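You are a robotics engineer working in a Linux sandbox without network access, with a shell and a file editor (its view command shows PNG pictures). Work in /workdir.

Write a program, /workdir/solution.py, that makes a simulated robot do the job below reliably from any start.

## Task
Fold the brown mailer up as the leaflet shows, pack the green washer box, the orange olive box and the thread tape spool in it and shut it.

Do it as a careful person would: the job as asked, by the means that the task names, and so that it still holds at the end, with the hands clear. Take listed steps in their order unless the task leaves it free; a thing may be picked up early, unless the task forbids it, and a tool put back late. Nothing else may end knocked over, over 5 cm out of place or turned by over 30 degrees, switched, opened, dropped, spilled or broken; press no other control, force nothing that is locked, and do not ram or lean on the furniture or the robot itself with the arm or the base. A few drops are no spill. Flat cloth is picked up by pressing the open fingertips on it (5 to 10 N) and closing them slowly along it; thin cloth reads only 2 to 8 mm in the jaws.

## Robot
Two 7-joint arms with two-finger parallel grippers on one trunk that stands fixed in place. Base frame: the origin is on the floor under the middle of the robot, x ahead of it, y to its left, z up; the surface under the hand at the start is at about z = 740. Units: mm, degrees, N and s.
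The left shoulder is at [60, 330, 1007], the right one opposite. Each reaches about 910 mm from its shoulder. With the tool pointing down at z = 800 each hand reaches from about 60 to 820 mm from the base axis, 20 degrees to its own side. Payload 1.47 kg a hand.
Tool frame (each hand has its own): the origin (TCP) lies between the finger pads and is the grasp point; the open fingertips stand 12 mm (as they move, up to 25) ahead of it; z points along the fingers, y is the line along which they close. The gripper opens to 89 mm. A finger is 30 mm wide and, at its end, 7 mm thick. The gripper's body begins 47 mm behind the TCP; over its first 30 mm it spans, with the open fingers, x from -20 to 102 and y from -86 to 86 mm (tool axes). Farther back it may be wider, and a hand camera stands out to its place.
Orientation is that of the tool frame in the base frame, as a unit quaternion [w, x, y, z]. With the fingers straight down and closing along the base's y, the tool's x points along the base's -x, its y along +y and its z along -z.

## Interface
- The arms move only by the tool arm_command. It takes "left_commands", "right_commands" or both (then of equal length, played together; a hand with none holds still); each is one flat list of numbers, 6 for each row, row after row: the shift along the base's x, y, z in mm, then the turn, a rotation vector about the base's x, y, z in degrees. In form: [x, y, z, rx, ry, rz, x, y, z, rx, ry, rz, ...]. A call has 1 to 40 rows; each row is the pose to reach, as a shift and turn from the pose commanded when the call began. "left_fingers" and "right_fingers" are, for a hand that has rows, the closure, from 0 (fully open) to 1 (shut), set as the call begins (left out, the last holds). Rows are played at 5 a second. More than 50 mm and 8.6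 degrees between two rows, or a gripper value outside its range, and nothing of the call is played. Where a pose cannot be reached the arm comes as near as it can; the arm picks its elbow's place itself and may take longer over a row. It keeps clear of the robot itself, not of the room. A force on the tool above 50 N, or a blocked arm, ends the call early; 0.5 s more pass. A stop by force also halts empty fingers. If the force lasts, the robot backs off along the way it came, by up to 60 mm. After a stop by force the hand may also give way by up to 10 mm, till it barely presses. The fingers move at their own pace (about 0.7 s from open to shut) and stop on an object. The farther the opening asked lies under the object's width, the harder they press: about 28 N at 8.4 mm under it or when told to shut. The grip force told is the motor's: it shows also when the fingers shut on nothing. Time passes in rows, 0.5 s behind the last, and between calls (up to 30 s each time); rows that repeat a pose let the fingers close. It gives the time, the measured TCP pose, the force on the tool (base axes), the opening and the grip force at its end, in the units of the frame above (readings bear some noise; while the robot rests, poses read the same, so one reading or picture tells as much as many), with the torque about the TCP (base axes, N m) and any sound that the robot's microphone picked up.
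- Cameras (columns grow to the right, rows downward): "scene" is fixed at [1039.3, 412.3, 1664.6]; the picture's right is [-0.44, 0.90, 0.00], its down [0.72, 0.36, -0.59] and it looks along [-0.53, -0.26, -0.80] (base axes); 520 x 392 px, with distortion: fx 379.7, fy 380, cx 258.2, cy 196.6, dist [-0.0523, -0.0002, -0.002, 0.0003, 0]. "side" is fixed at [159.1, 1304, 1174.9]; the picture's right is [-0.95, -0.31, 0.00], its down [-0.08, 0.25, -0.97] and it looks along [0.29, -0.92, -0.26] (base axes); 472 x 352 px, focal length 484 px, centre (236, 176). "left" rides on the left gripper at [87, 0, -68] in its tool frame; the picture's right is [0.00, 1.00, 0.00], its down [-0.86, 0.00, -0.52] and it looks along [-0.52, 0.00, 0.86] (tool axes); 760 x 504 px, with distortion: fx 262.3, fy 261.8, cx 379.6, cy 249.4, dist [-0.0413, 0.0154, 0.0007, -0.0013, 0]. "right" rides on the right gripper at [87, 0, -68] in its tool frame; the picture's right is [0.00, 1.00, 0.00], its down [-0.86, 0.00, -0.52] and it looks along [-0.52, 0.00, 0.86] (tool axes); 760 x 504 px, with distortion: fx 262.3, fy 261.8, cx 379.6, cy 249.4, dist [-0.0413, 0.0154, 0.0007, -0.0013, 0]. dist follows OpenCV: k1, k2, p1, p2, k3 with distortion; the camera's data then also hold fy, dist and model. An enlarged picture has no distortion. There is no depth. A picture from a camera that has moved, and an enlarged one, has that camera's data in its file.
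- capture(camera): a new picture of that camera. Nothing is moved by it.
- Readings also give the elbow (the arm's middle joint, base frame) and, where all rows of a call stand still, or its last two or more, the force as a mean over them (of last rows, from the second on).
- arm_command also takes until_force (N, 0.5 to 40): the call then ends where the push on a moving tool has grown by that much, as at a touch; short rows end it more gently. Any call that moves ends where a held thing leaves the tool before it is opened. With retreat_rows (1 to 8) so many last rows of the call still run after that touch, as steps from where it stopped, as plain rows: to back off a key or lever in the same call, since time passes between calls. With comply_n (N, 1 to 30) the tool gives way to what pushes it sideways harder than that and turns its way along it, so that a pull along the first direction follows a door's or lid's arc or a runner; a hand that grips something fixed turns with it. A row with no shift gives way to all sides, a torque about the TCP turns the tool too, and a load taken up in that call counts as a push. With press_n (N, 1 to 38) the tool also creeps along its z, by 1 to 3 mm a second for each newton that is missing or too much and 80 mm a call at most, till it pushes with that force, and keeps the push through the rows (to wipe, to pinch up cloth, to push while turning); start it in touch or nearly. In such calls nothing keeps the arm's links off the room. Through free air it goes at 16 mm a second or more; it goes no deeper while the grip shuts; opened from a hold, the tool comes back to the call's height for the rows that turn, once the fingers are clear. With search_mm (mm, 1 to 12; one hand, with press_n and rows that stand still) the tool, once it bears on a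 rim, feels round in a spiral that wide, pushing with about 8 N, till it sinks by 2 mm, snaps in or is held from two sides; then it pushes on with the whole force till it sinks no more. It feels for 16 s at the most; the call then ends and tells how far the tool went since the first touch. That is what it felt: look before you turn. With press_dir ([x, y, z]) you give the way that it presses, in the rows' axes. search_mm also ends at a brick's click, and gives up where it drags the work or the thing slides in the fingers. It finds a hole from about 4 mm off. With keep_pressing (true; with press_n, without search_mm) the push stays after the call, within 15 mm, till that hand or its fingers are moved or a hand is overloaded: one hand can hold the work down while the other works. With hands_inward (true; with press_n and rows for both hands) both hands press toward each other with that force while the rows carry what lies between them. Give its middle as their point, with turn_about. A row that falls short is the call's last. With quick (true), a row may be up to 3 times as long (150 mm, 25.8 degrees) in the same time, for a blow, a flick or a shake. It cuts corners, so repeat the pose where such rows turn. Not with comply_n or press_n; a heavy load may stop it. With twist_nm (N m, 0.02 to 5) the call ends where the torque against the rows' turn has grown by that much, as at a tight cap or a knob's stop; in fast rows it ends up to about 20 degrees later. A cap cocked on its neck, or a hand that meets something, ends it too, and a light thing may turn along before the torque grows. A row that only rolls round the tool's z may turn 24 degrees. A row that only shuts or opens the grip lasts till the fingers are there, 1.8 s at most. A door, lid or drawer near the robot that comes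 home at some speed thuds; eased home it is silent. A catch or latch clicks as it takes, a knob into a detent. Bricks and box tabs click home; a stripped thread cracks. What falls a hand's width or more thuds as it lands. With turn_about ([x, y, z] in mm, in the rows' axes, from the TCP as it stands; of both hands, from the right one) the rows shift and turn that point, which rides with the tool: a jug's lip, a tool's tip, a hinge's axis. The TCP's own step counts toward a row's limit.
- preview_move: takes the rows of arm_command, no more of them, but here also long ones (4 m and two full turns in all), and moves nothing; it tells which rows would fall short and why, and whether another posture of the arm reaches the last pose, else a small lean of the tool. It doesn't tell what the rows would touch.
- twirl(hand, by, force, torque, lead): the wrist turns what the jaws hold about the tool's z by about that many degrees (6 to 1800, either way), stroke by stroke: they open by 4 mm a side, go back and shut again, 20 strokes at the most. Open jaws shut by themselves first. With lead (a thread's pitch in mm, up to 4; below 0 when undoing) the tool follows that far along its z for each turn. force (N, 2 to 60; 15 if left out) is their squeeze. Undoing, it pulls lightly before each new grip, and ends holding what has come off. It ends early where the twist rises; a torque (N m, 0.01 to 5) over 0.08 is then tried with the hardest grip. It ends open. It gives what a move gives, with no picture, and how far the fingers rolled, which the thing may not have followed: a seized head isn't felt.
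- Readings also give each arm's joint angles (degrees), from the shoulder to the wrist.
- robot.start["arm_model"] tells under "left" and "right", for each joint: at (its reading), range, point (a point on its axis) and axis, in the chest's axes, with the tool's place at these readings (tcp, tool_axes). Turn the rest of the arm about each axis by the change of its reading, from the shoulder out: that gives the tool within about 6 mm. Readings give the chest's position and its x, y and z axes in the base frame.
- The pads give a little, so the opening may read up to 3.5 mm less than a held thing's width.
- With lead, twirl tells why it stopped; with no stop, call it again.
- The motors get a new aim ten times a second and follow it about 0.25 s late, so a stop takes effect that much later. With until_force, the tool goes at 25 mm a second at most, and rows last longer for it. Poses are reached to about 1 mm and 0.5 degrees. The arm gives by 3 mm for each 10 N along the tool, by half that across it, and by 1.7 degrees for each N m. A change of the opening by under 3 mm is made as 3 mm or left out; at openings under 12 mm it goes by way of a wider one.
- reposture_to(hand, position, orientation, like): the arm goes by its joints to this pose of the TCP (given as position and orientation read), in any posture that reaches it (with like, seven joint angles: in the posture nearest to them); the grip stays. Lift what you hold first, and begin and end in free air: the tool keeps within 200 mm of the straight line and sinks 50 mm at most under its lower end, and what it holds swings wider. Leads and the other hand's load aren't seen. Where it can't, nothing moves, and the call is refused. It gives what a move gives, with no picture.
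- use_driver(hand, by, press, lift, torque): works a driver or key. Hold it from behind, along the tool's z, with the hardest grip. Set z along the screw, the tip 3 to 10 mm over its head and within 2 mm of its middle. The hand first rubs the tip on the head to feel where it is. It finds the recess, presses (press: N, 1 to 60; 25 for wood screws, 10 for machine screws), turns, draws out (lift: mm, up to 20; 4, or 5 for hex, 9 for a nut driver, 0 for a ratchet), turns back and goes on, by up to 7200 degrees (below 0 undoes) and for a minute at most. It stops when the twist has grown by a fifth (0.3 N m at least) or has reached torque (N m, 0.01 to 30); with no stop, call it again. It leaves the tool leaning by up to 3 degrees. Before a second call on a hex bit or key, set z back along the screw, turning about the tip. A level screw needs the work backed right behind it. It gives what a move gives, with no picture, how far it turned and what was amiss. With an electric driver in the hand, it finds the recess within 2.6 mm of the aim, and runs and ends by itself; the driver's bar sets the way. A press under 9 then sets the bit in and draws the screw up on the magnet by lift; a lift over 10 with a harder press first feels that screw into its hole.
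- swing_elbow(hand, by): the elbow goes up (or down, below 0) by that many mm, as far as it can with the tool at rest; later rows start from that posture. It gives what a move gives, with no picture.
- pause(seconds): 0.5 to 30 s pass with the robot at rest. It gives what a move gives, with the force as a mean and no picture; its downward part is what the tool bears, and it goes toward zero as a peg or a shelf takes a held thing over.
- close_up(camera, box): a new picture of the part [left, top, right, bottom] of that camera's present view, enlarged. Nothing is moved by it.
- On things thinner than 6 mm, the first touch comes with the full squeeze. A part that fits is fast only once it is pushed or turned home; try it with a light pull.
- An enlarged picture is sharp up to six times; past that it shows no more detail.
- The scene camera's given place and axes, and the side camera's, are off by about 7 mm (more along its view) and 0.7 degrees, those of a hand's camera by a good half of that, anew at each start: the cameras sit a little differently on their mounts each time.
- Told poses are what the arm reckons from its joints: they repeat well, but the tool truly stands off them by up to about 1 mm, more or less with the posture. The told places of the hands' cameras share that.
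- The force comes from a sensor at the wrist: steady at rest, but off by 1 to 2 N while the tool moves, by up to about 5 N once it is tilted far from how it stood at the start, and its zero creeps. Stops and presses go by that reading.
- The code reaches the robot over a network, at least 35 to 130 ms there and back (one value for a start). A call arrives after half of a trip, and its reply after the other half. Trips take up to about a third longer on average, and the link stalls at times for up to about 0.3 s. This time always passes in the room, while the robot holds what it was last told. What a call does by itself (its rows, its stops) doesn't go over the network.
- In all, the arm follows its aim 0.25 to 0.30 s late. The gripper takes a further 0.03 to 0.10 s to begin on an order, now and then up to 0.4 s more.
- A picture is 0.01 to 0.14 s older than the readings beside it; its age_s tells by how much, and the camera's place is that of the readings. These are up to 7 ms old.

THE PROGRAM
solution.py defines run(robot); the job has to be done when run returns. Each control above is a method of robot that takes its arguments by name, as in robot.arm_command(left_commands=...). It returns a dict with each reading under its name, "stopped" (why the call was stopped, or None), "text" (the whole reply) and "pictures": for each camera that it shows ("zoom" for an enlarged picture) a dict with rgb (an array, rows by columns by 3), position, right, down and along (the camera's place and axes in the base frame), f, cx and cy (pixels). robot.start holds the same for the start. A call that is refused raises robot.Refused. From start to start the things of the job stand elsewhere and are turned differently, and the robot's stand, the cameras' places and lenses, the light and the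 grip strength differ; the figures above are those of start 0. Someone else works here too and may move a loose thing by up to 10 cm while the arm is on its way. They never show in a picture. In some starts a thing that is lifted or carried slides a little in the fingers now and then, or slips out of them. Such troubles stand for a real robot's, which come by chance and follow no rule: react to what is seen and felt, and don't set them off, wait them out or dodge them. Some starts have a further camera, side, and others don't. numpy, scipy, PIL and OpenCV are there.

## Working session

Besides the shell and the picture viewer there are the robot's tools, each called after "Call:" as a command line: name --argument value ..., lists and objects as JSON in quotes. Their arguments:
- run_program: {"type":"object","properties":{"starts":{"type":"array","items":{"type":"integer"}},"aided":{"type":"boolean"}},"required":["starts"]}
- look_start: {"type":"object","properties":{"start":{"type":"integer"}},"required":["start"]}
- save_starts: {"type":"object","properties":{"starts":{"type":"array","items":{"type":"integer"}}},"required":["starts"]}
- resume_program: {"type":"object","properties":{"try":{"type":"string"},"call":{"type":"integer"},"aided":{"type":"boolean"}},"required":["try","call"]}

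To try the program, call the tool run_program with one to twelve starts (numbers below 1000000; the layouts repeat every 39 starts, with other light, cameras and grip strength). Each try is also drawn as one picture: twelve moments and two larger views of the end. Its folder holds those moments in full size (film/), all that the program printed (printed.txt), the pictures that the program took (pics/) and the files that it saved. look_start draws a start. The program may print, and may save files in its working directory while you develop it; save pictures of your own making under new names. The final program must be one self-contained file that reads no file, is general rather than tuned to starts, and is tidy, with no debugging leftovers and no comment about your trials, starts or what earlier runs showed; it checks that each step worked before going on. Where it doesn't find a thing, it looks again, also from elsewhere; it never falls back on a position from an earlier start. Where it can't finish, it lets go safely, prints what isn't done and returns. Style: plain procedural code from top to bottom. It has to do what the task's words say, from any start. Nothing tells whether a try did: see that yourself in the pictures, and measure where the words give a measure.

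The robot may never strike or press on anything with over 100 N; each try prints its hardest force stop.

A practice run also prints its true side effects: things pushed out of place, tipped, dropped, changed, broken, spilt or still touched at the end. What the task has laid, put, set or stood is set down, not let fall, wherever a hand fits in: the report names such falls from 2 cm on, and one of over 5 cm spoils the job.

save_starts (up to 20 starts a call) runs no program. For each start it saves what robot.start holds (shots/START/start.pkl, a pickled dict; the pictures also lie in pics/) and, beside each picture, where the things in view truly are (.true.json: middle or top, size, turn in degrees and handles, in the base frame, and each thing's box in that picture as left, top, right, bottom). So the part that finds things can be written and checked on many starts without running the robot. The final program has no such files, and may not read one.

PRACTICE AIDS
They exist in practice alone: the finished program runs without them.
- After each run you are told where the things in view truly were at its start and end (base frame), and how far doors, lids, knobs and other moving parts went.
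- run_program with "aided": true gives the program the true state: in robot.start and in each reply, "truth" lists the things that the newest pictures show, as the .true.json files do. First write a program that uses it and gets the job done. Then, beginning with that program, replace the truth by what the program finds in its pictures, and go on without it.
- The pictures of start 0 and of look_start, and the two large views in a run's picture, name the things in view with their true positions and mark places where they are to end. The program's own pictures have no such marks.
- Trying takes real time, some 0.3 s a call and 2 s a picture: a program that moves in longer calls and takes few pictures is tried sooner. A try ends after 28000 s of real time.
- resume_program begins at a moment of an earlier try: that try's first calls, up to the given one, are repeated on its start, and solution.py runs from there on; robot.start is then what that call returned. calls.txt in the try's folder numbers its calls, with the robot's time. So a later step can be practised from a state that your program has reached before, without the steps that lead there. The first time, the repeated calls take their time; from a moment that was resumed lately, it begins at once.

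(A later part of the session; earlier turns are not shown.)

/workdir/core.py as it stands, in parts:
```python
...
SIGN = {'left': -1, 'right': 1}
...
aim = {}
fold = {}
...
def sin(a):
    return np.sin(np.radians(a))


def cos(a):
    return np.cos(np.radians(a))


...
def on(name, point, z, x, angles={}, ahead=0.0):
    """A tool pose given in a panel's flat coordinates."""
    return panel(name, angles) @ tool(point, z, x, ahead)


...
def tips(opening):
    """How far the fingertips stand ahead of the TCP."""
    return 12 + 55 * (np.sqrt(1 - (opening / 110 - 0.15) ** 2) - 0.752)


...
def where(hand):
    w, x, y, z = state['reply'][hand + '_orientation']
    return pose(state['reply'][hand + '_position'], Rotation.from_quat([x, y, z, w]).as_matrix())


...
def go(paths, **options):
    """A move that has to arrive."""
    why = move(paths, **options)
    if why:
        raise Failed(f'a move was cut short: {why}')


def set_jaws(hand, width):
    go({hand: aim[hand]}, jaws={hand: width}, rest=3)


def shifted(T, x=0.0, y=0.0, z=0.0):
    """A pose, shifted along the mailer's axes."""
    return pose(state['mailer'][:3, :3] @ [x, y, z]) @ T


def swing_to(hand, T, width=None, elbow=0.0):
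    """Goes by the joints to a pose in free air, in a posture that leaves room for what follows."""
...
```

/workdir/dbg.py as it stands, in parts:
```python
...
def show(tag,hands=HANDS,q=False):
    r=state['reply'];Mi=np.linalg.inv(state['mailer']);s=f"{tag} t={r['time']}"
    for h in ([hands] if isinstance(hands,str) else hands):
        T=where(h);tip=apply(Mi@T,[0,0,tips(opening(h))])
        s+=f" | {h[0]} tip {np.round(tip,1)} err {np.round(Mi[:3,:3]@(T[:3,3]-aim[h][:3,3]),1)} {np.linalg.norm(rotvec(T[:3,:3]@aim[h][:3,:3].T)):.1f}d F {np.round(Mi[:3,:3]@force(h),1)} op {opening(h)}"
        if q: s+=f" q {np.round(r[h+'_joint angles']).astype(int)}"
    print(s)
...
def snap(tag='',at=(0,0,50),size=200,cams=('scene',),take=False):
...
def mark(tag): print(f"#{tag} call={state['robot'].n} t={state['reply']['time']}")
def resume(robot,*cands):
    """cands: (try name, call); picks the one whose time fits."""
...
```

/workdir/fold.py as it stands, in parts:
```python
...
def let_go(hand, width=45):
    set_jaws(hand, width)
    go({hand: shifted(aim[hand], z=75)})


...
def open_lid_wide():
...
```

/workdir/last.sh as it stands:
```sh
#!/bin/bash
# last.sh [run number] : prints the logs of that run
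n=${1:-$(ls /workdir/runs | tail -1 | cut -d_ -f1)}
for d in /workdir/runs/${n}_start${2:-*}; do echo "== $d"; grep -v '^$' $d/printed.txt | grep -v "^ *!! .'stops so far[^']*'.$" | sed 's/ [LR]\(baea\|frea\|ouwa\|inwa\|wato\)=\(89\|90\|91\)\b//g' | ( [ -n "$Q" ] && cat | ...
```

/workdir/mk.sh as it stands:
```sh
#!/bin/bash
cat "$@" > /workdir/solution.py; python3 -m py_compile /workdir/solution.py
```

```bash
cd /workdir && grep -v '^$' runs/034_start33/printed.txt | grep -v "stops so far" | grep -A8 '^ears ANG' | cut -c1-200; sed -n 176,200p runs/034_start33/calls.txt | tr '\n' ';'
cat > e10.py <<'E'
def exp(robot):
    resume(robot,('034_start33',181))
    fold.update({'front wall':90,'back wall':60,'lid':-2})
    hand='right'
    def pads(y, z, tilt, out=0.0):
        return on('base', [SIGN[hand] * 90.5, y, z], [0, sin(tilt), -cos(tilt)], -Y, ahead=tips(0) + out)
    def s(tag):
        snap(tag);show(tag,hand)
    s('gripped')
    for y, z, tilt in ((9,20,22),(6, 13, 15), (2,7,7)):
        go({hand: pads(y, z, tilt)}, mm=3, deg=4, rest=2);s('pushed')
    for _ in range(2):
        go({hand: where(hand)}, mm=5, rest=2)
    s('settled')
    fold['back wall']=90
    let_go('left');s('let go')
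    open_lid_wide();s('wide')
    for y, z, tilt in ((-1, 2, 0), (-4, -4, 0), (-6, -9, 0)):
        go({hand: pads(y, z, tilt)}, mm=3, deg=4, rest=2);s('pushed')
    for _ in range(2):
        go({hand: where(hand)}, mm=5, rest=2)
    s('settled');mark('pinched')
    hand='left';holder='right';sg=-1
    def jaws(x, z, slope, width=60):
        inward = np.array([-sg * sin(slope), 0, cos(slope)])
        along = np.array([-sg * cos(slope), 0, -sin(slope)]) * cos(6) + Y * sin(6)
        return on('base', np.array([sg * x, -27, z]) + inward * width / 2, along, Y, ahead=tips(width))
    level = aim[holder]
    swing_to(hand, jaws(300, 90, 25), 60)
    go({holder: shifted(level, z=112), hand: jaws(300, 30, 25)}, mm=15)
    go({hand: [jaws(280, 16, 25), jaws(250, 16, 25)]}, mm=15)
    go({holder: [shifted(level, z=80), level], hand: [aim[hand], jaws(225, 16, 25)]}, mm=12)
    s('down')
    for p in [(190,16,25),(155,16,25),(130,27,25),(110,32,25),(96.5,35,25),(96.5,38,45),(96,40,68),(96,40,90)]:
        go({hand: jaws(*p)}, mm=8, deg=4, rest=1);s(str(p))
    for width, z in ((46, 32), (36, 16)):
        go({hand: jaws(96, z, 90, width)}, jaws={hand: width}, mm=6, rest=1)
    s('narrow')
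    go({hand: jaws(94.8, 16, 90, 9.7)}, jaws={hand: 0}, rest=5)
    s('squeezed');mark('squeezed')
    go({hand: jaws(94.8, -4, 90, 9.7)}, mm=3, rest=2)
    s('dragged')
    for _ in range(2):
        go({hand: where(hand)}, mm=5, rest=2)
    set_jaws(hand, 24);s('opened')
E
./mk.sh core.py see.py lay.py fold.py dbg.py e10.py
```

```text
176 327.2 s arm_command;177 327.3 s close_up;178 331.7 s reposture_to;179 333.5 s arm_command;180 335.4 s arm_command;181 337.2 s arm_command;182 339.2 s arm_command;183 341.0 s arm_command;184 342.6 s arm_command;185 344.0 s arm_command;186 345.8 s arm_command;187 347.0 s arm_command;188 348.8 s arm_command;189 349.8 s arm_command;190 352.8 s reposture_to;191 354.6 s arm_command;192 358.2 s arm_command;193 358.2 s close_up;194 361.5 s reposture_to;195 363.3 s arm_command;196 365.5 s arm_command;197 366.9 s arm_command;198 367.0 s close_up;199 370.2 s arm_command;200 375.2 s arm_command;
```

Call:
resume_program --try "034_start33" --call 181 --aided true

```text
start 33: the program ran to its end; ended at 436 s after 59 calls; force stops 2, the hardest at 50 N; side effects: spares mailer right front ear is still touched; spares mailer lid is still touched; spares mailer right back ear is still touched; spares mailer left side is still touched; spares mailer left inner is still touched; picture: runs/036_start33/film.png
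truly, at the start (base frame, mm): brown mailer middle [572.0, 18.0, 741.0], turned 148.0 degrees; green washer box middle [641.0, 250.0, 748.0], turned -52.0 degrees; brown mailer inside top [570.0, 14.0, 743.0], turned 148.0 degrees; orange olive box middle [612.0, 343.0, 748.0], turned 171.0 degrees; thread tape spool middle [397.0, -373.0, 748.0], turned -151.0 degrees; brown mailer right front ear middle [521.0, 154.0, 741.0], turned to -0.0 degrees (shut 90.0, open 0.0); brown mailer lid middle [478.0, -136.0, 741.0], turned to -0.0 degrees (shut 90.0, open 0.0); brown mailer tuck flap middle [433.0, -209.0, 741.0], turned to -0.0 degrees (shut 90.0, open 0.0); brown mailer front wall middle [619.0, 95.0, 741.0], turned to 0.0 degrees (shut 90.0, open 0.0); brown mailer right lid wing middle [386.0, -80.0, 741.0], turned to 0.0 degrees (shut 90.0, open 0.0); brown mailer back wall middle [524.0, -60.0, 741.0], turned to -0.0 degrees (shut 90.0, open 0.0); brown mailer left lid wing middle [569.0, -192.0, 741.0], turned to 0.0 degrees (shut 90.0, open 0.0); brown mailer right back ear middle [427.0, 2.0, 741.0], turned to 0.0 degrees (shut 90.0, open 0.0); brown mailer right outer wall middle [463.0, 85.0, 741.0], turned to -0.0 degrees (shut 90.0, open 0.0); brown mailer right wall top middle [431.0, 105.0, 741.0], turned to 0.0 degrees (shut 90.0, open 0.0); brown mailer right inner wall middle [399.0, 124.0, 741.0], turned to 0.0 degrees (shut 90.0, open 0.0)
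truly, at the end (base frame, mm): brown mailer middle [416.0, 5.0, 742.0], turned -90.0 degrees; green washer box middle [502.0, 335.0, 748.0], turned -52.0 degrees; brown mailer inside top [420.0, 5.0, 743.0], turned -90.0 degrees; orange olive box middle [612.0, 343.0, 748.0], turned 171.0 degrees; thread tape spool middle [397.0, -373.0, 748.0], turned -151.0 degrees; brown mailer left front ear middle [384.0, 95.0, 775.0], turned to 89.4 degrees (shut 90.0, open 0.0); brown mailer left inner wall middle [416.0, 86.0, 778.0], turned to 86.5 degrees (shut 90.0, open 0.0); brown mailer left outer wall middle [416.0, 99.0, 776.0], turned to 89.1 degrees (shut 90.0, open 0.0); brown mailer right back ear middle [452.0, -85.0, 777.0], turned to 88.5 degrees (shut 90.0, open 0.0); brown mailer right front ear middle [385.0, -85.0, 775.0], turned to 88.7 degrees (shut 90.0, open 0.0); brown mailer left wall top middle [416.0, 96.0, 811.0], turned to 81.7 degrees (shut 90.0, open 0.0); brown mailer right outer wall middle [417.0, -123.0, 742.0], turned to 0.5 degrees (shut 90.0, open 0.0); brown mailer left back ear middle [451.0, 96.0, 777.0], turned to 89.4 degrees (shut 90.0, open 0.0); brown mailer right wall top middle [417.0, -160.0, 742.0], turned to 0.1 degrees (shut 90.0, open 0.0); brown mailer front wall middle [359.0, 5.0, 776.0], turned to 89.3 degrees (shut 90.0, open 0.0); brown mailer back wall middle [477.0, 6.0, 776.0], turned to 83.5 degrees (shut 90.0, open 0.0)
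truly, parts that move: brown mailer right front ear turns from 90 (shut) to 0 (open) degrees: -0 at the start, -1.6 to 157.5 on the way, 88.7 at the end; brown mailer lid turns from 90 (shut) to 0 (open) degrees: -0 at the start, -7.1 to 1.8 on the way, -0.8 at the end; brown mailer tuck flap turns from 90 (shut) to 0 (open) degrees: -0 at the start, -0 to 0.1 on the way, 0.1 at the end; brown mailer front wall turns from 90 (shut) to 0 (open) degrees: 0 at the start, -1 to 136.3 on the way, 89.3 at the end; brown mailer right lid wing turns from 90 (shut) to 0 (open) degrees: 0 at the start, -0.2 to 0.5 on the way, -0.2 at the end; brown mailer back wall turns from 90 (shut) to 0 (open) degrees: -0 at the start, -0 to 116.8 on the way, 83.5 at the end; brown mailer left lid wing turns from 90 (shut) to 0 (open) degrees: 0 at the start, 0 to 1.1 on the way, 0.6 at the end; brown mailer right back ear turns from 90 (shut) to 0 (open) degrees: 0 at the start, -1 to 140.8 on the way, 88.5 at the end
```

```bash
cd /workdir && W=260 ./last.sh
```

```text
== /workdir/runs/036_start33
resumed 034_start33 181 [417.9 1. -89.9]
gripped ANG bawa=57 frwa=90 Lbaea=72 Lfrea=81 Rbaea=88 Rfrea=88 ([418.0, 2.0, 742.0], -90.0, 0)
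gripped t=337.2 | r tip [90.5 14.5 28.7] err [0. 0. 0.] 0.0d F [-0.3 -0.1 -0.5] op 3.2
pushed ANG bawa=60 frwa=89 Lbaea=72 Lfrea=81 ([419.0, 2.0, 742.0], -90.0, 0)
pushed t=339.0 | r tip [88.7 11.9 27.5] err [-1.7 2.4 7.5] 1.0d F [-0.1 -0.8 10.4] op 2.9
pushed ANG bawa=63 frwa=90 Lbaea=72 Lfrea=81 Rbaea=92 Rfrea=92 ([419.0, 2.0, 742.0], -90.0, 0)
pushed t=340.9 | r tip [87.5 10.1 24.9] err [-2.8 3.6 11.9] 1.2d F [0.8 -1.3 19.2] op 3.2
pushed ANG bawa=69 frwa=90 Lbaea=72 Lfrea=81 Rbaea=92 Rfrea=92 ([418.0, 2.0, 742.0], -90.0, 0)
pushed t=342.6 | r tip [87.9 8.2 20.7] err [-2.5 5.6 13.9] 1.3d F [1.6 -0.8 22.8] op 3.2
settled ANG bawa=69 frwa=90 Lbaea=72 Lfrea=81 ([418.0, 2.0, 742.0], -90.0, 0)
settled t=346.1 | r tip [88.7 8. 21.] err [0. 0.1 0.] 0.0d F [0.6 -0.2 -0.2] op 2.9
let go ANG bawa=69 frwa=90 Lbaea=72 Lfrea=81 ([418.0, 2.0, 742.0], -90.0, 0)
let go t=349.5 | r tip [89.2 7.7 21.2] err [0.5 -0.1 0.2] 0.2d F [0.1 -0. -0.3] op 2.9
wide ANG bawa=69 frwa=90 li=-2 ([419.0, 2.0, 742.0], -90.0, 0)
wide t=358.8 | r tip [89.2 7.7 21.3] err [0.5 -0.1 0.3] 0.2d F [0.2 -0.1 -0.1] op 3.2
pushed ANG bawa=75 frwa=92 ([419.0, 3.0, 742.0], -90.0, 0)
pushed t=362.1 | r tip [88.3 6. 15.6] err [-2.1 6.6 13.8] 1.0d F [3.2 0.6 23.2] op 3.2
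pushed ANG bawa=80 frwa=92 ([419.0, 3.0, 741.0], -90.0, 0)
pushed t=364.6 | r tip [88.3 4.5 11.] err [-2.1 8. 15.2] 1.1d F [5. 1.6 28.1] op 3.2
pushed ANG bawa=86 frwa=92 ([418.0, 3.0, 742.0], -90.0, 0)
pushed t=366.9 | r tip [88. 3.7 6.7] err [-2.3 9.1 15.9] 1.3d F [3.8 3.5 26.5] op 3.2
settled ANG bawa=87 frwa=92 ([418.0, 3.0, 743.0], -90.0, 0)
settled t=370.9 | r tip [88.5 3.4 7.2] err [0. 0. 0.] 0.0d F [-0. -0.1 -0.2] op 3.2
#pinched call=207 t=370.9
down ANG bawa=83 frwa=89 Linwa=10 Louwa=27 Lwato=12 ([419.0, 3.0, 744.0], -90.0, 1)
down t=383.3 | l tip [-211.9 -26.6 43.4] err [0.4 0.4 0.3] 0.2d F [-0.3 -0.4 -1.1] op 59.9
(190, 16, 25) ANG bawa=83 frwa=89 Lfrea=85 Linwa=6 Louwa=45 Lwato=7 ([418.0, 2.0, 743.0], -90.0, 1)
(190, 16, 25) t=386.4 | l tip [-177.4 -26.8 42.9] err [-0.1 0.3 -0.3] 0.2d F [-0.8 -0.2 -0.3] op 59.9
(155, 16, 25) ANG bawa=83 frwa=89 Lbaea=85 Lfrea=88 Linwa=2 Louwa=67 Lwato=4 ([418.0, 2.0, 742.0], -89.0, 0)
(155, 16, 25) t=389.4 | l tip [-142.6 -27.1 43.6] err [-0.3 -0.1 0.4] 0.2d F [-1. -0.5 0.2] op 59.9
(130, 27, 25) ANG bawa=83 frwa=89 Lbaea=88 Linwa=2 Louwa=84 Lwato=3 ([418.0, 2.0, 743.0], -89.0, 1)
(130, 27, 25) t=392.6 | l tip [-117.3 -27.4 54.] err [0. -0.4 -0.1] 0.2d F [-0.8 0. -0.5] op 59.9
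(110, 32, 25) ANG bawa=83 frwa=89 Linwa=6 Lwato=12 ([417.0, 0.0, 742.0], -89.0, 0)
(110, 32, 25) t=395.7 | l tip [-98.6 -27.3 59.7] err [-1.1 -0.2 0.4] 0.2d F [-3.3 -1.2 1.8] op 61.2
(96.5, 35, 25) ANG bawa=83 frwa=89 Linwa=9 Lwato=20 Rfrea=92 ([417.0, 0.0, 741.0], -89.0, 0)
(96.5, 35, 25) t=398.6 | l tip [-85.5 -26.4 64.3] err [-1.3 0.7 1.8] 0.4d F [-3.8 -0.4 4.6] op 62.5
(96.5, 38, 45) ANG bawa=83 frwa=89 Linwa=8 Lwato=34 Rbaea=92 Rfrea=92 ([417.0, 0.0, 741.0], -89.0, 0)
(96.5, 38, 45) t=402.7 | l tip [-76.3 -26.1 62.3] err [-0.5 1. 2.5] 0.2d F [-1.9 0.9 3.9] op 63.2
(96, 40, 68) ANG bawa=83 frwa=89 Linwa=10 Lwato=62 Rbaea=92 Rfrea=92 ([416.0, 0.0, 741.0], -89.0, 0)
(96, 40, 68) t=406.5 | l tip [-68.9 -26.7 52.8] err [-0.5 0.3 0.9] 0.3d F [-2.6 0.5 2.2] op 63.2
(96, 40, 90) ANG bawa=83 frwa=89 Linwa=12 Lwato=85 Rbaea=92 Rfrea=92 ([416.0, 0.0, 741.0], -89.0, 0)
(96, 40, 90) t=410.5 | l tip [-66.9 -27.3 41.5] err [-0.9 -0.2 1.] 0.4d F [-3.3 -1. 3.6] op 62.5
narrow ANG bawa=84 frwa=90 Linwa=77 Lwato=88 Rbaea=92 Rfrea=92 ([417.0, 0.0, 741.0], -90.0, 0)
narrow t=415.6 | l tip [-76.8 -24.3 25.1] err [1.4 2.6 7.9] 0.8d F [-3. -0.1 15.2] op 46.4
squeezed ANG bawa=84 frwa=90 Linwa=77 Lwato=88 Rbaea=88 Rfrea=88 ([416.0, 6.0, 742.0], -90.0, 0)
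squeezed t=419.5 | l tip [-83.6 -24. 24.5] err [6.4 3. 6.5] 0.6d F [7.3 2. 10.] op 46.4
#squeezed call=234 t=419.5
dragged ANG bawa=84 frwa=89 Linwa=79 Lwato=87 Rbaea=87 Rfrea=88 ([416.0, 8.0, 742.0], -90.0, 0)
dragged t=424.3 | l tip [-86.8 -21.9 5.] err [3.4 5. 6.8] 0.9d F [3. 5.7 9.9] op 48.1
opened ANG bawa=84 frwa=89 Linwa=86 Lwato=82 Rbaea=88 ([416.0, 5.0, 742.0], -90.0, 0)
opened t=435.4 | l tip [-85.6 -22. 4.7] err [0.7 0.1 -0.2] 0.5d F [1.6 1.7 -0.9] op 47.2
```

```bash
cd /workdir && python3 -c "
from PIL import Image
im=Image.open('runs/036_start33/sheet.png');print(im.size)
im.crop((0,990,1760,im.size[1])).save('v/a.png')"
```

```text
(1760, 1980)
```

View /workdir/v/a.png

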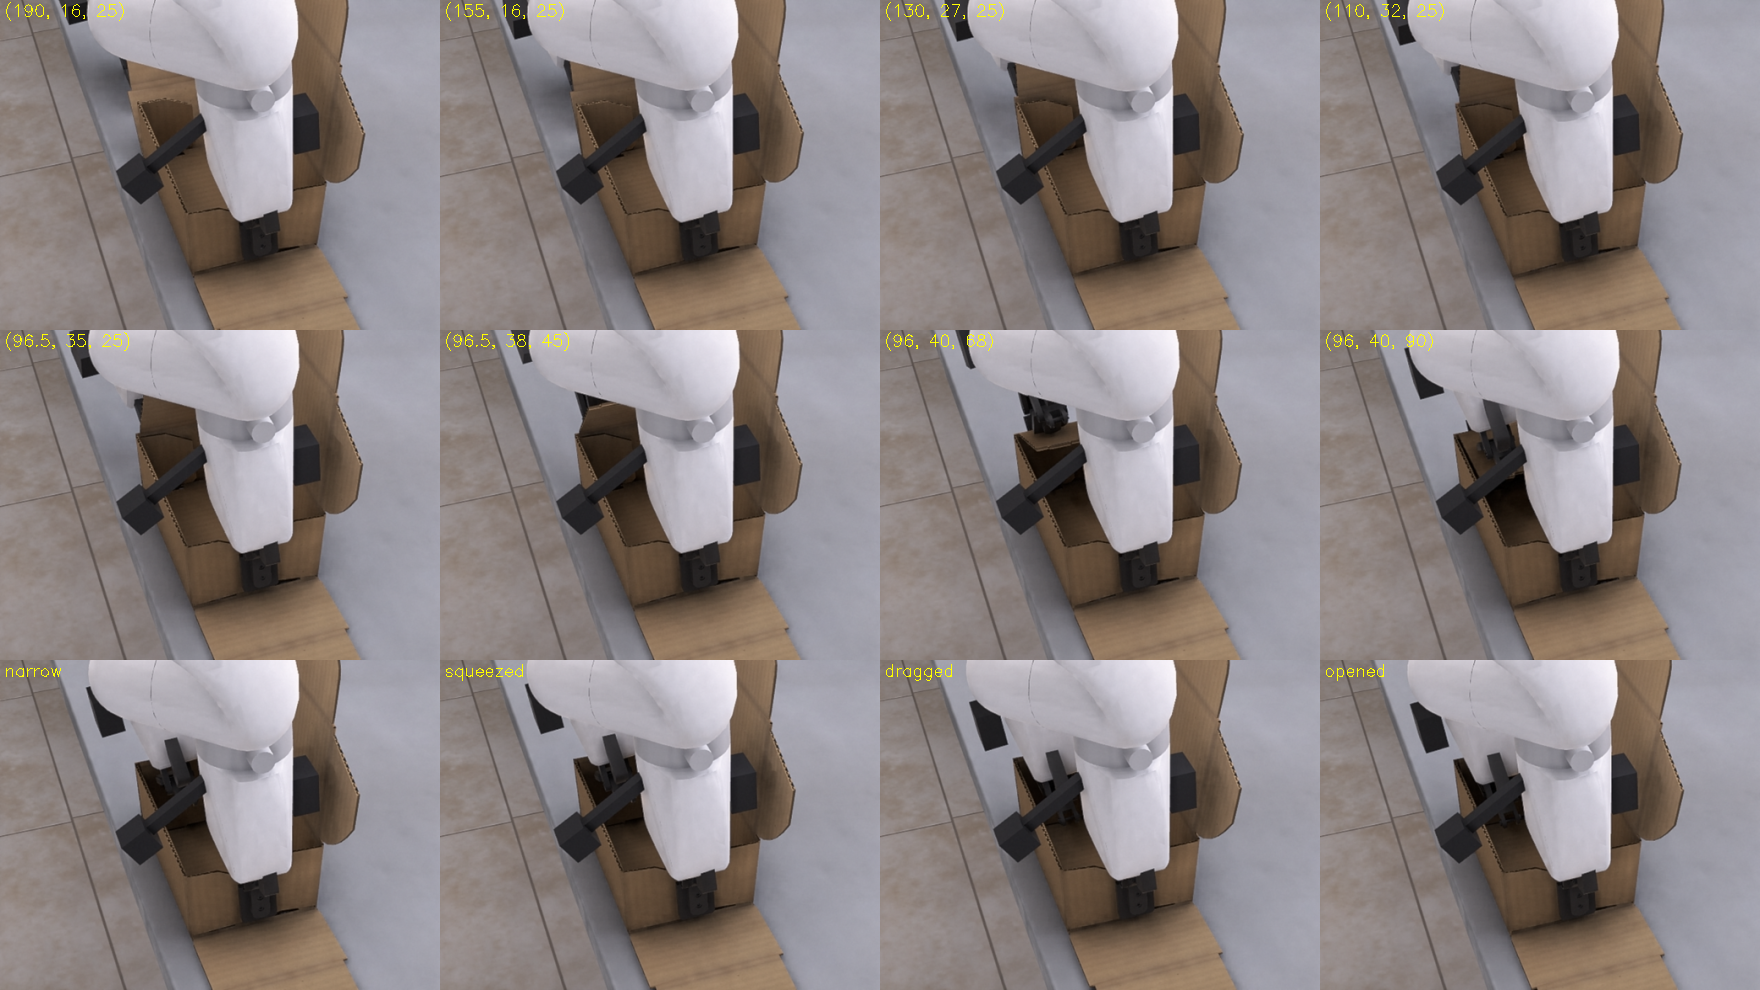

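```bash
cd /workdir
cat > e10.py <<'E'
def exp(robot):
    resume(robot,('034_start16',164))
    fold.update({'front wall':90,'back wall':90,'lid':-12})
    def s(tag):
        snap(tag,at=(-170,0,60),size=130,cams=('side',));show(tag,hand)
    hand='left';holder='right';sg=-1
    def jaws(x, z, slope, width=60):
        inward = np.array([-sg * sin(slope), 0, cos(slope)])
        along = np.array([-sg * cos(slope), 0, -sin(slope)]) * cos(6) + Y * sin(6)
        return on('base', np.array([sg * x, -27, z]) + inward * width / 2, along, Y, ahead=tips(width))
    level = shifted(aim[holder],z=-112)
    go({holder: shifted(level, z=80)}, mm=12);s('80')
    for t in (.3,.5,.75,1):
        go({holder: shifted(level, z=80*(1-t)), hand: jaws(262-26*t, 14+t, 40)}, mm=12);s(f'{t}')
    for p in [(224,24,40),(212,32,40),(200, 41, 40),(182,49,40), (165, 57, 40), (136, 58, 40), (96.5, 52, 40)]:
        go({hand: jaws(*p)}, mm=8, deg=4);s(str(p))
E
./mk.sh core.py see.py lay.py fold.py dbg.py e10.py
```

```text
(no output)
```

Call:
resume_program --try "034_start16" --call 164 --aided true

```text
start 16: the program ran to its end; ended at 331 s after 24 calls; force stops 1, the hardest at 50 N; side effects: spares mailer right front ear is still touched; spares mailer right back ear is still touched; spares mailer left inner is still touched; picture: runs/037_start16/film.png
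truly, at the start (base frame, mm): brown mailer middle [484.0, 11.0, 741.0], turned -81.0 degrees; green washer box middle [501.0, 378.0, 748.0], turned 117.0 degrees; brown mailer inside top [488.0, 11.0, 743.0], turned -81.0 degrees; orange olive box middle [654.0, 259.0, 748.0], turned 175.0 degrees; thread tape spool middle [534.0, -312.0, 748.0], turned 70.0 degrees; brown mailer right front ear middle [414.0, -118.0, 741.0], turned to -0.0 degrees (shut 90.0, open 0.0); brown mailer front wall middle [394.0, -4.0, 741.0], turned to 0.0 degrees (shut 90.0, open 0.0); brown mailer right outer wall middle [505.0, -116.0, 741.0], turned to -0.0 degrees (shut 90.0, open 0.0); brown mailer left inner wall middle [451.0, 211.0, 741.0], turned to 0.0 degrees (shut 90.0, open 0.0); brown mailer left wall top middle [457.0, 174.0, 741.0], turned to 0.0 degrees (shut 90.0, open 0.0); brown mailer right wall top middle [511.0, -153.0, 741.0], turned to 0.0 degrees (shut 90.0, open 0.0); brown mailer left outer wall middle [463.0, 137.0, 741.0], turned to -0.0 degrees (shut 90.0, open 0.0); brown mailer left front ear middle [376.0, 109.0, 741.0], turned to -0.0 degrees (shut 90.0, open 0.0); brown mailer right inner wall middle [517.0, -190.0, 741.0], turned to 0.0 degrees (shut 90.0, open 0.0); brown mailer left back ear middle [553.0, 139.0, 741.0], turned to 0.0 degrees (shut 90.0, open 0.0); brown mailer right back ear middle [591.0, -88.0, 741.0], turned to 0.0 degrees (shut 90.0, open 0.0)
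truly, at the end (base frame, mm): brown mailer middle [419.0, -2.0, 742.0], turned -89.0 degrees; green washer box middle [501.0, 378.0, 748.0], turned 117.0 degrees; brown mailer inside top [423.0, -1.0, 743.0], turned -89.0 degrees; orange olive box middle [690.0, 330.0, 748.0], turned 178.0 degrees; thread tape spool middle [534.0, -312.0, 748.0], turned 70.0 degrees; brown mailer left wall top middle [417.0, 89.0, 814.0], turned to 42.9 degrees (shut 90.0, open 0.0); brown mailer right back ear middle [454.0, -91.0, 776.0], turned to 90.5 degrees (shut 90.0, open 0.0); brown mailer right front ear middle [388.0, -92.0, 775.0], turned to 90.8 degrees (shut 90.0, open 0.0); brown mailer left inner wall middle [418.0, 58.0, 836.0], turned to 11.6 degrees (shut 90.0, open 0.0); brown mailer right outer wall middle [420.0, -130.0, 742.0], turned to 0.7 degrees (shut 90.0, open 0.0); brown mailer left front ear middle [385.0, 88.0, 776.0], turned to 90.0 degrees (shut 90.0, open 0.0); brown mailer left outer wall middle [417.0, 91.0, 777.0], turned to 90.4 degrees (shut 90.0, open 0.0); brown mailer left back ear middle [451.0, 89.0, 777.0], turned to 90.0 degrees (shut 90.0, open 0.0); brown mailer right wall top middle [421.0, -167.0, 742.0], turned to 0.3 degrees (shut 90.0, open 0.0); brown mailer back wall middle [478.0, -1.0, 776.0], turned to 85.6 degrees (shut 90.0, open 0.0); brown mailer front wall middle [361.0, -2.0, 776.0], turned to 88.6 degrees (shut 90.0, open 0.0)
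truly, parts that move: brown mailer right front ear turns from 90 (shut) to 0 (open) degrees: -0 at the start, -1.5 to 156.9 on the way, 90.8 at the end; brown mailer front wall turns from 90 (shut) to 0 (open) degrees: 0 at the start, 0 to 136.3 on the way, 88.6 at the end; brown mailer right outer wall turns from 90 (shut) to 0 (open) degrees: -0 at the start, -0 to 2 on the way, 0.7 at the end; brown mailer left inner wall turns from 90 (shut) to 0 (open) degrees: 0 at the start, 0 to 13.6 on the way, 11.6 at the end; brown mailer left wall top turns from 90 (shut) to 0 (open) degrees: 0 at the start, 0 to 42.9 on the way, 42.9 at the end; brown mailer right wall top turns from 90 (shut) to 0 (open) degrees: 0 at the start, 0 to 0.3 on the way, 0.3 at the end; brown mailer left outer wall turns from 90 (shut) to 0 (open) degrees: -0 at the start, -0 to 90.4 on the way, 90.4 at the end; brown mailer left front ear turns from 90 (shut) to 0 (open) degrees: -0 at the start, -1.5 to 153.4 on the way, 90 at the end
```

```bash
cd /workdir && W=260 ./last.sh
```

```text
== /workdir/runs/037_start16
resumed 034_start16 164 [419.8 -2.9 -90.1]
80 ANG bawa=86 frwa=89 Louwa=4 Lwato=2 ([420.0, 0.0, 820.0], -90.0, 0)
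80 t=309.7 | l tip [-242.8 -27.3 37.] err [-0.1 0.1 -0.1] 0.0d F [-0.3 -0.1 -0.7] op 60.0
0.3 ANG bawa=86 frwa=89 Linwa=5 Louwa=10 Lwato=6 ([419.0, -1.0, 797.0], -90.0, 1)
0.3 t=311.1 | l tip [-235.3 -26.8 37.] err [-0.4 0.2 -0.3] 0.4d F [-0.8 0.3 -0.8] op 60.0
0.5 ANG bawa=86 frwa=89 Linwa=7 Louwa=14 Lwato=8 ([419.0, 0.0, 781.0], -90.0, 1)
0.5 t=312.5 | l tip [-229.8 -26.8 36.8] err [-0.1 0.2 -0.7] 0.4d F [-0. 0.1 -1.] op 60.0
0.75 ANG bawa=86 frwa=89 Linwa=7 Louwa=22 Lwato=8 ([419.0, 0.0, 761.0], -90.0, 1)
0.75 t=313.9 | l tip [-223.5 -26.6 37.7] err [-0.3 0.4 -0.1] 0.4d F [-0.3 0.1 -1.2] op 60.0
1 ANG bawa=86 frwa=89 Linwa=12 Louwa=23 Lwato=14 Rouwa=2 ([420.0, 0.0, 745.0], -90.0, 2)
1 t=315.7 | l tip [-216.7 -26.7 37.8] err [-0. 0.3 -0.1] 0.5d F [-0.6 0.1 -2.] op 59.5
(224, 24, 40) ANG bawa=86 frwa=89 Linwa=14 Louwa=25 Lwato=24 Rouwa=2 ([420.0, -1.0, 744.0], -90.0, 2)
(224, 24, 40) t=317.4 | l tip [-204.6 -27. 47.] err [0.1 0. -0.] 0.4d F [-1. 0.1 -1.6] op 60.0
(212, 32, 40) ANG bawa=86 frwa=89 Linwa=13 Louwa=28 Lwato=34 Rouwa=2 ([420.0, -1.0, 744.0], -90.0, 2)
(212, 32, 40) t=319.1 | l tip [-192.8 -27. 54.3] err [-0.1 0. -0.7] 0.4d F [-1.3 -0. -1.8] op 60.0
(200, 41, 40) ANG bawa=86 frwa=89 Lfrea=84 Linwa=10 Louwa=40 Lwato=30 ([420.0, -1.0, 743.0], -90.0, 1)
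(200, 41, 40) t=321.0 | l tip [-180.8 -26.7 63.7] err [-0.1 0.3 -0.3] 0.3d F [-1. 0.7 -0.8] op 60.0
(182, 49, 40) ANG bawa=86 frwa=89 Lbaea=83 Lfrea=86 Linwa=9 Louwa=52 Lwato=29 ([420.0, -1.0, 742.0], -90.0, 0)
(182, 49, 40) t=323.1 | l tip [-163.3 -26.9 72.3] err [-0.6 0.1 0.3] 0.4d F [-1.2 0.6 0.] op 60.0
(165, 57, 40) ANG bawa=86 frwa=89 Lbaea=86 Lfrea=87 Linwa=7 Louwa=64 Lwato=25 ([419.0, -1.0, 742.0], -90.0, 0)
(165, 57, 40) t=325.2 | l tip [-146. -26.5 79.6] err [-0.3 0.5 -0.4] 0.4d F [-0.6 0.6 -0.3] op 60.0
(136, 58, 40) ANG bawa=86 frwa=89 Lbaea=88 Linwa=6 Louwa=81 Lwato=24 ([419.0, -1.0, 742.0], -90.0, 0)
(136, 58, 40) t=327.7 | l tip [-116.8 -26.9 81.1] err [-0.1 0.1 0.1] 0.4d F [-0.7 0.7 -0.1] op 60.0
(96.5, 52, 40) ANG bawa=86 frwa=89 Linwa=12 Lwato=43 ([419.0, -2.0, 742.0], -89.0, 0)
(96.5, 52, 40) t=330.4 | l tip [-77.5 -26.8 75.2] err [-0.2 0.2 0.1] 0.4d F [-2. 0.7 0.5] op 60.8
```

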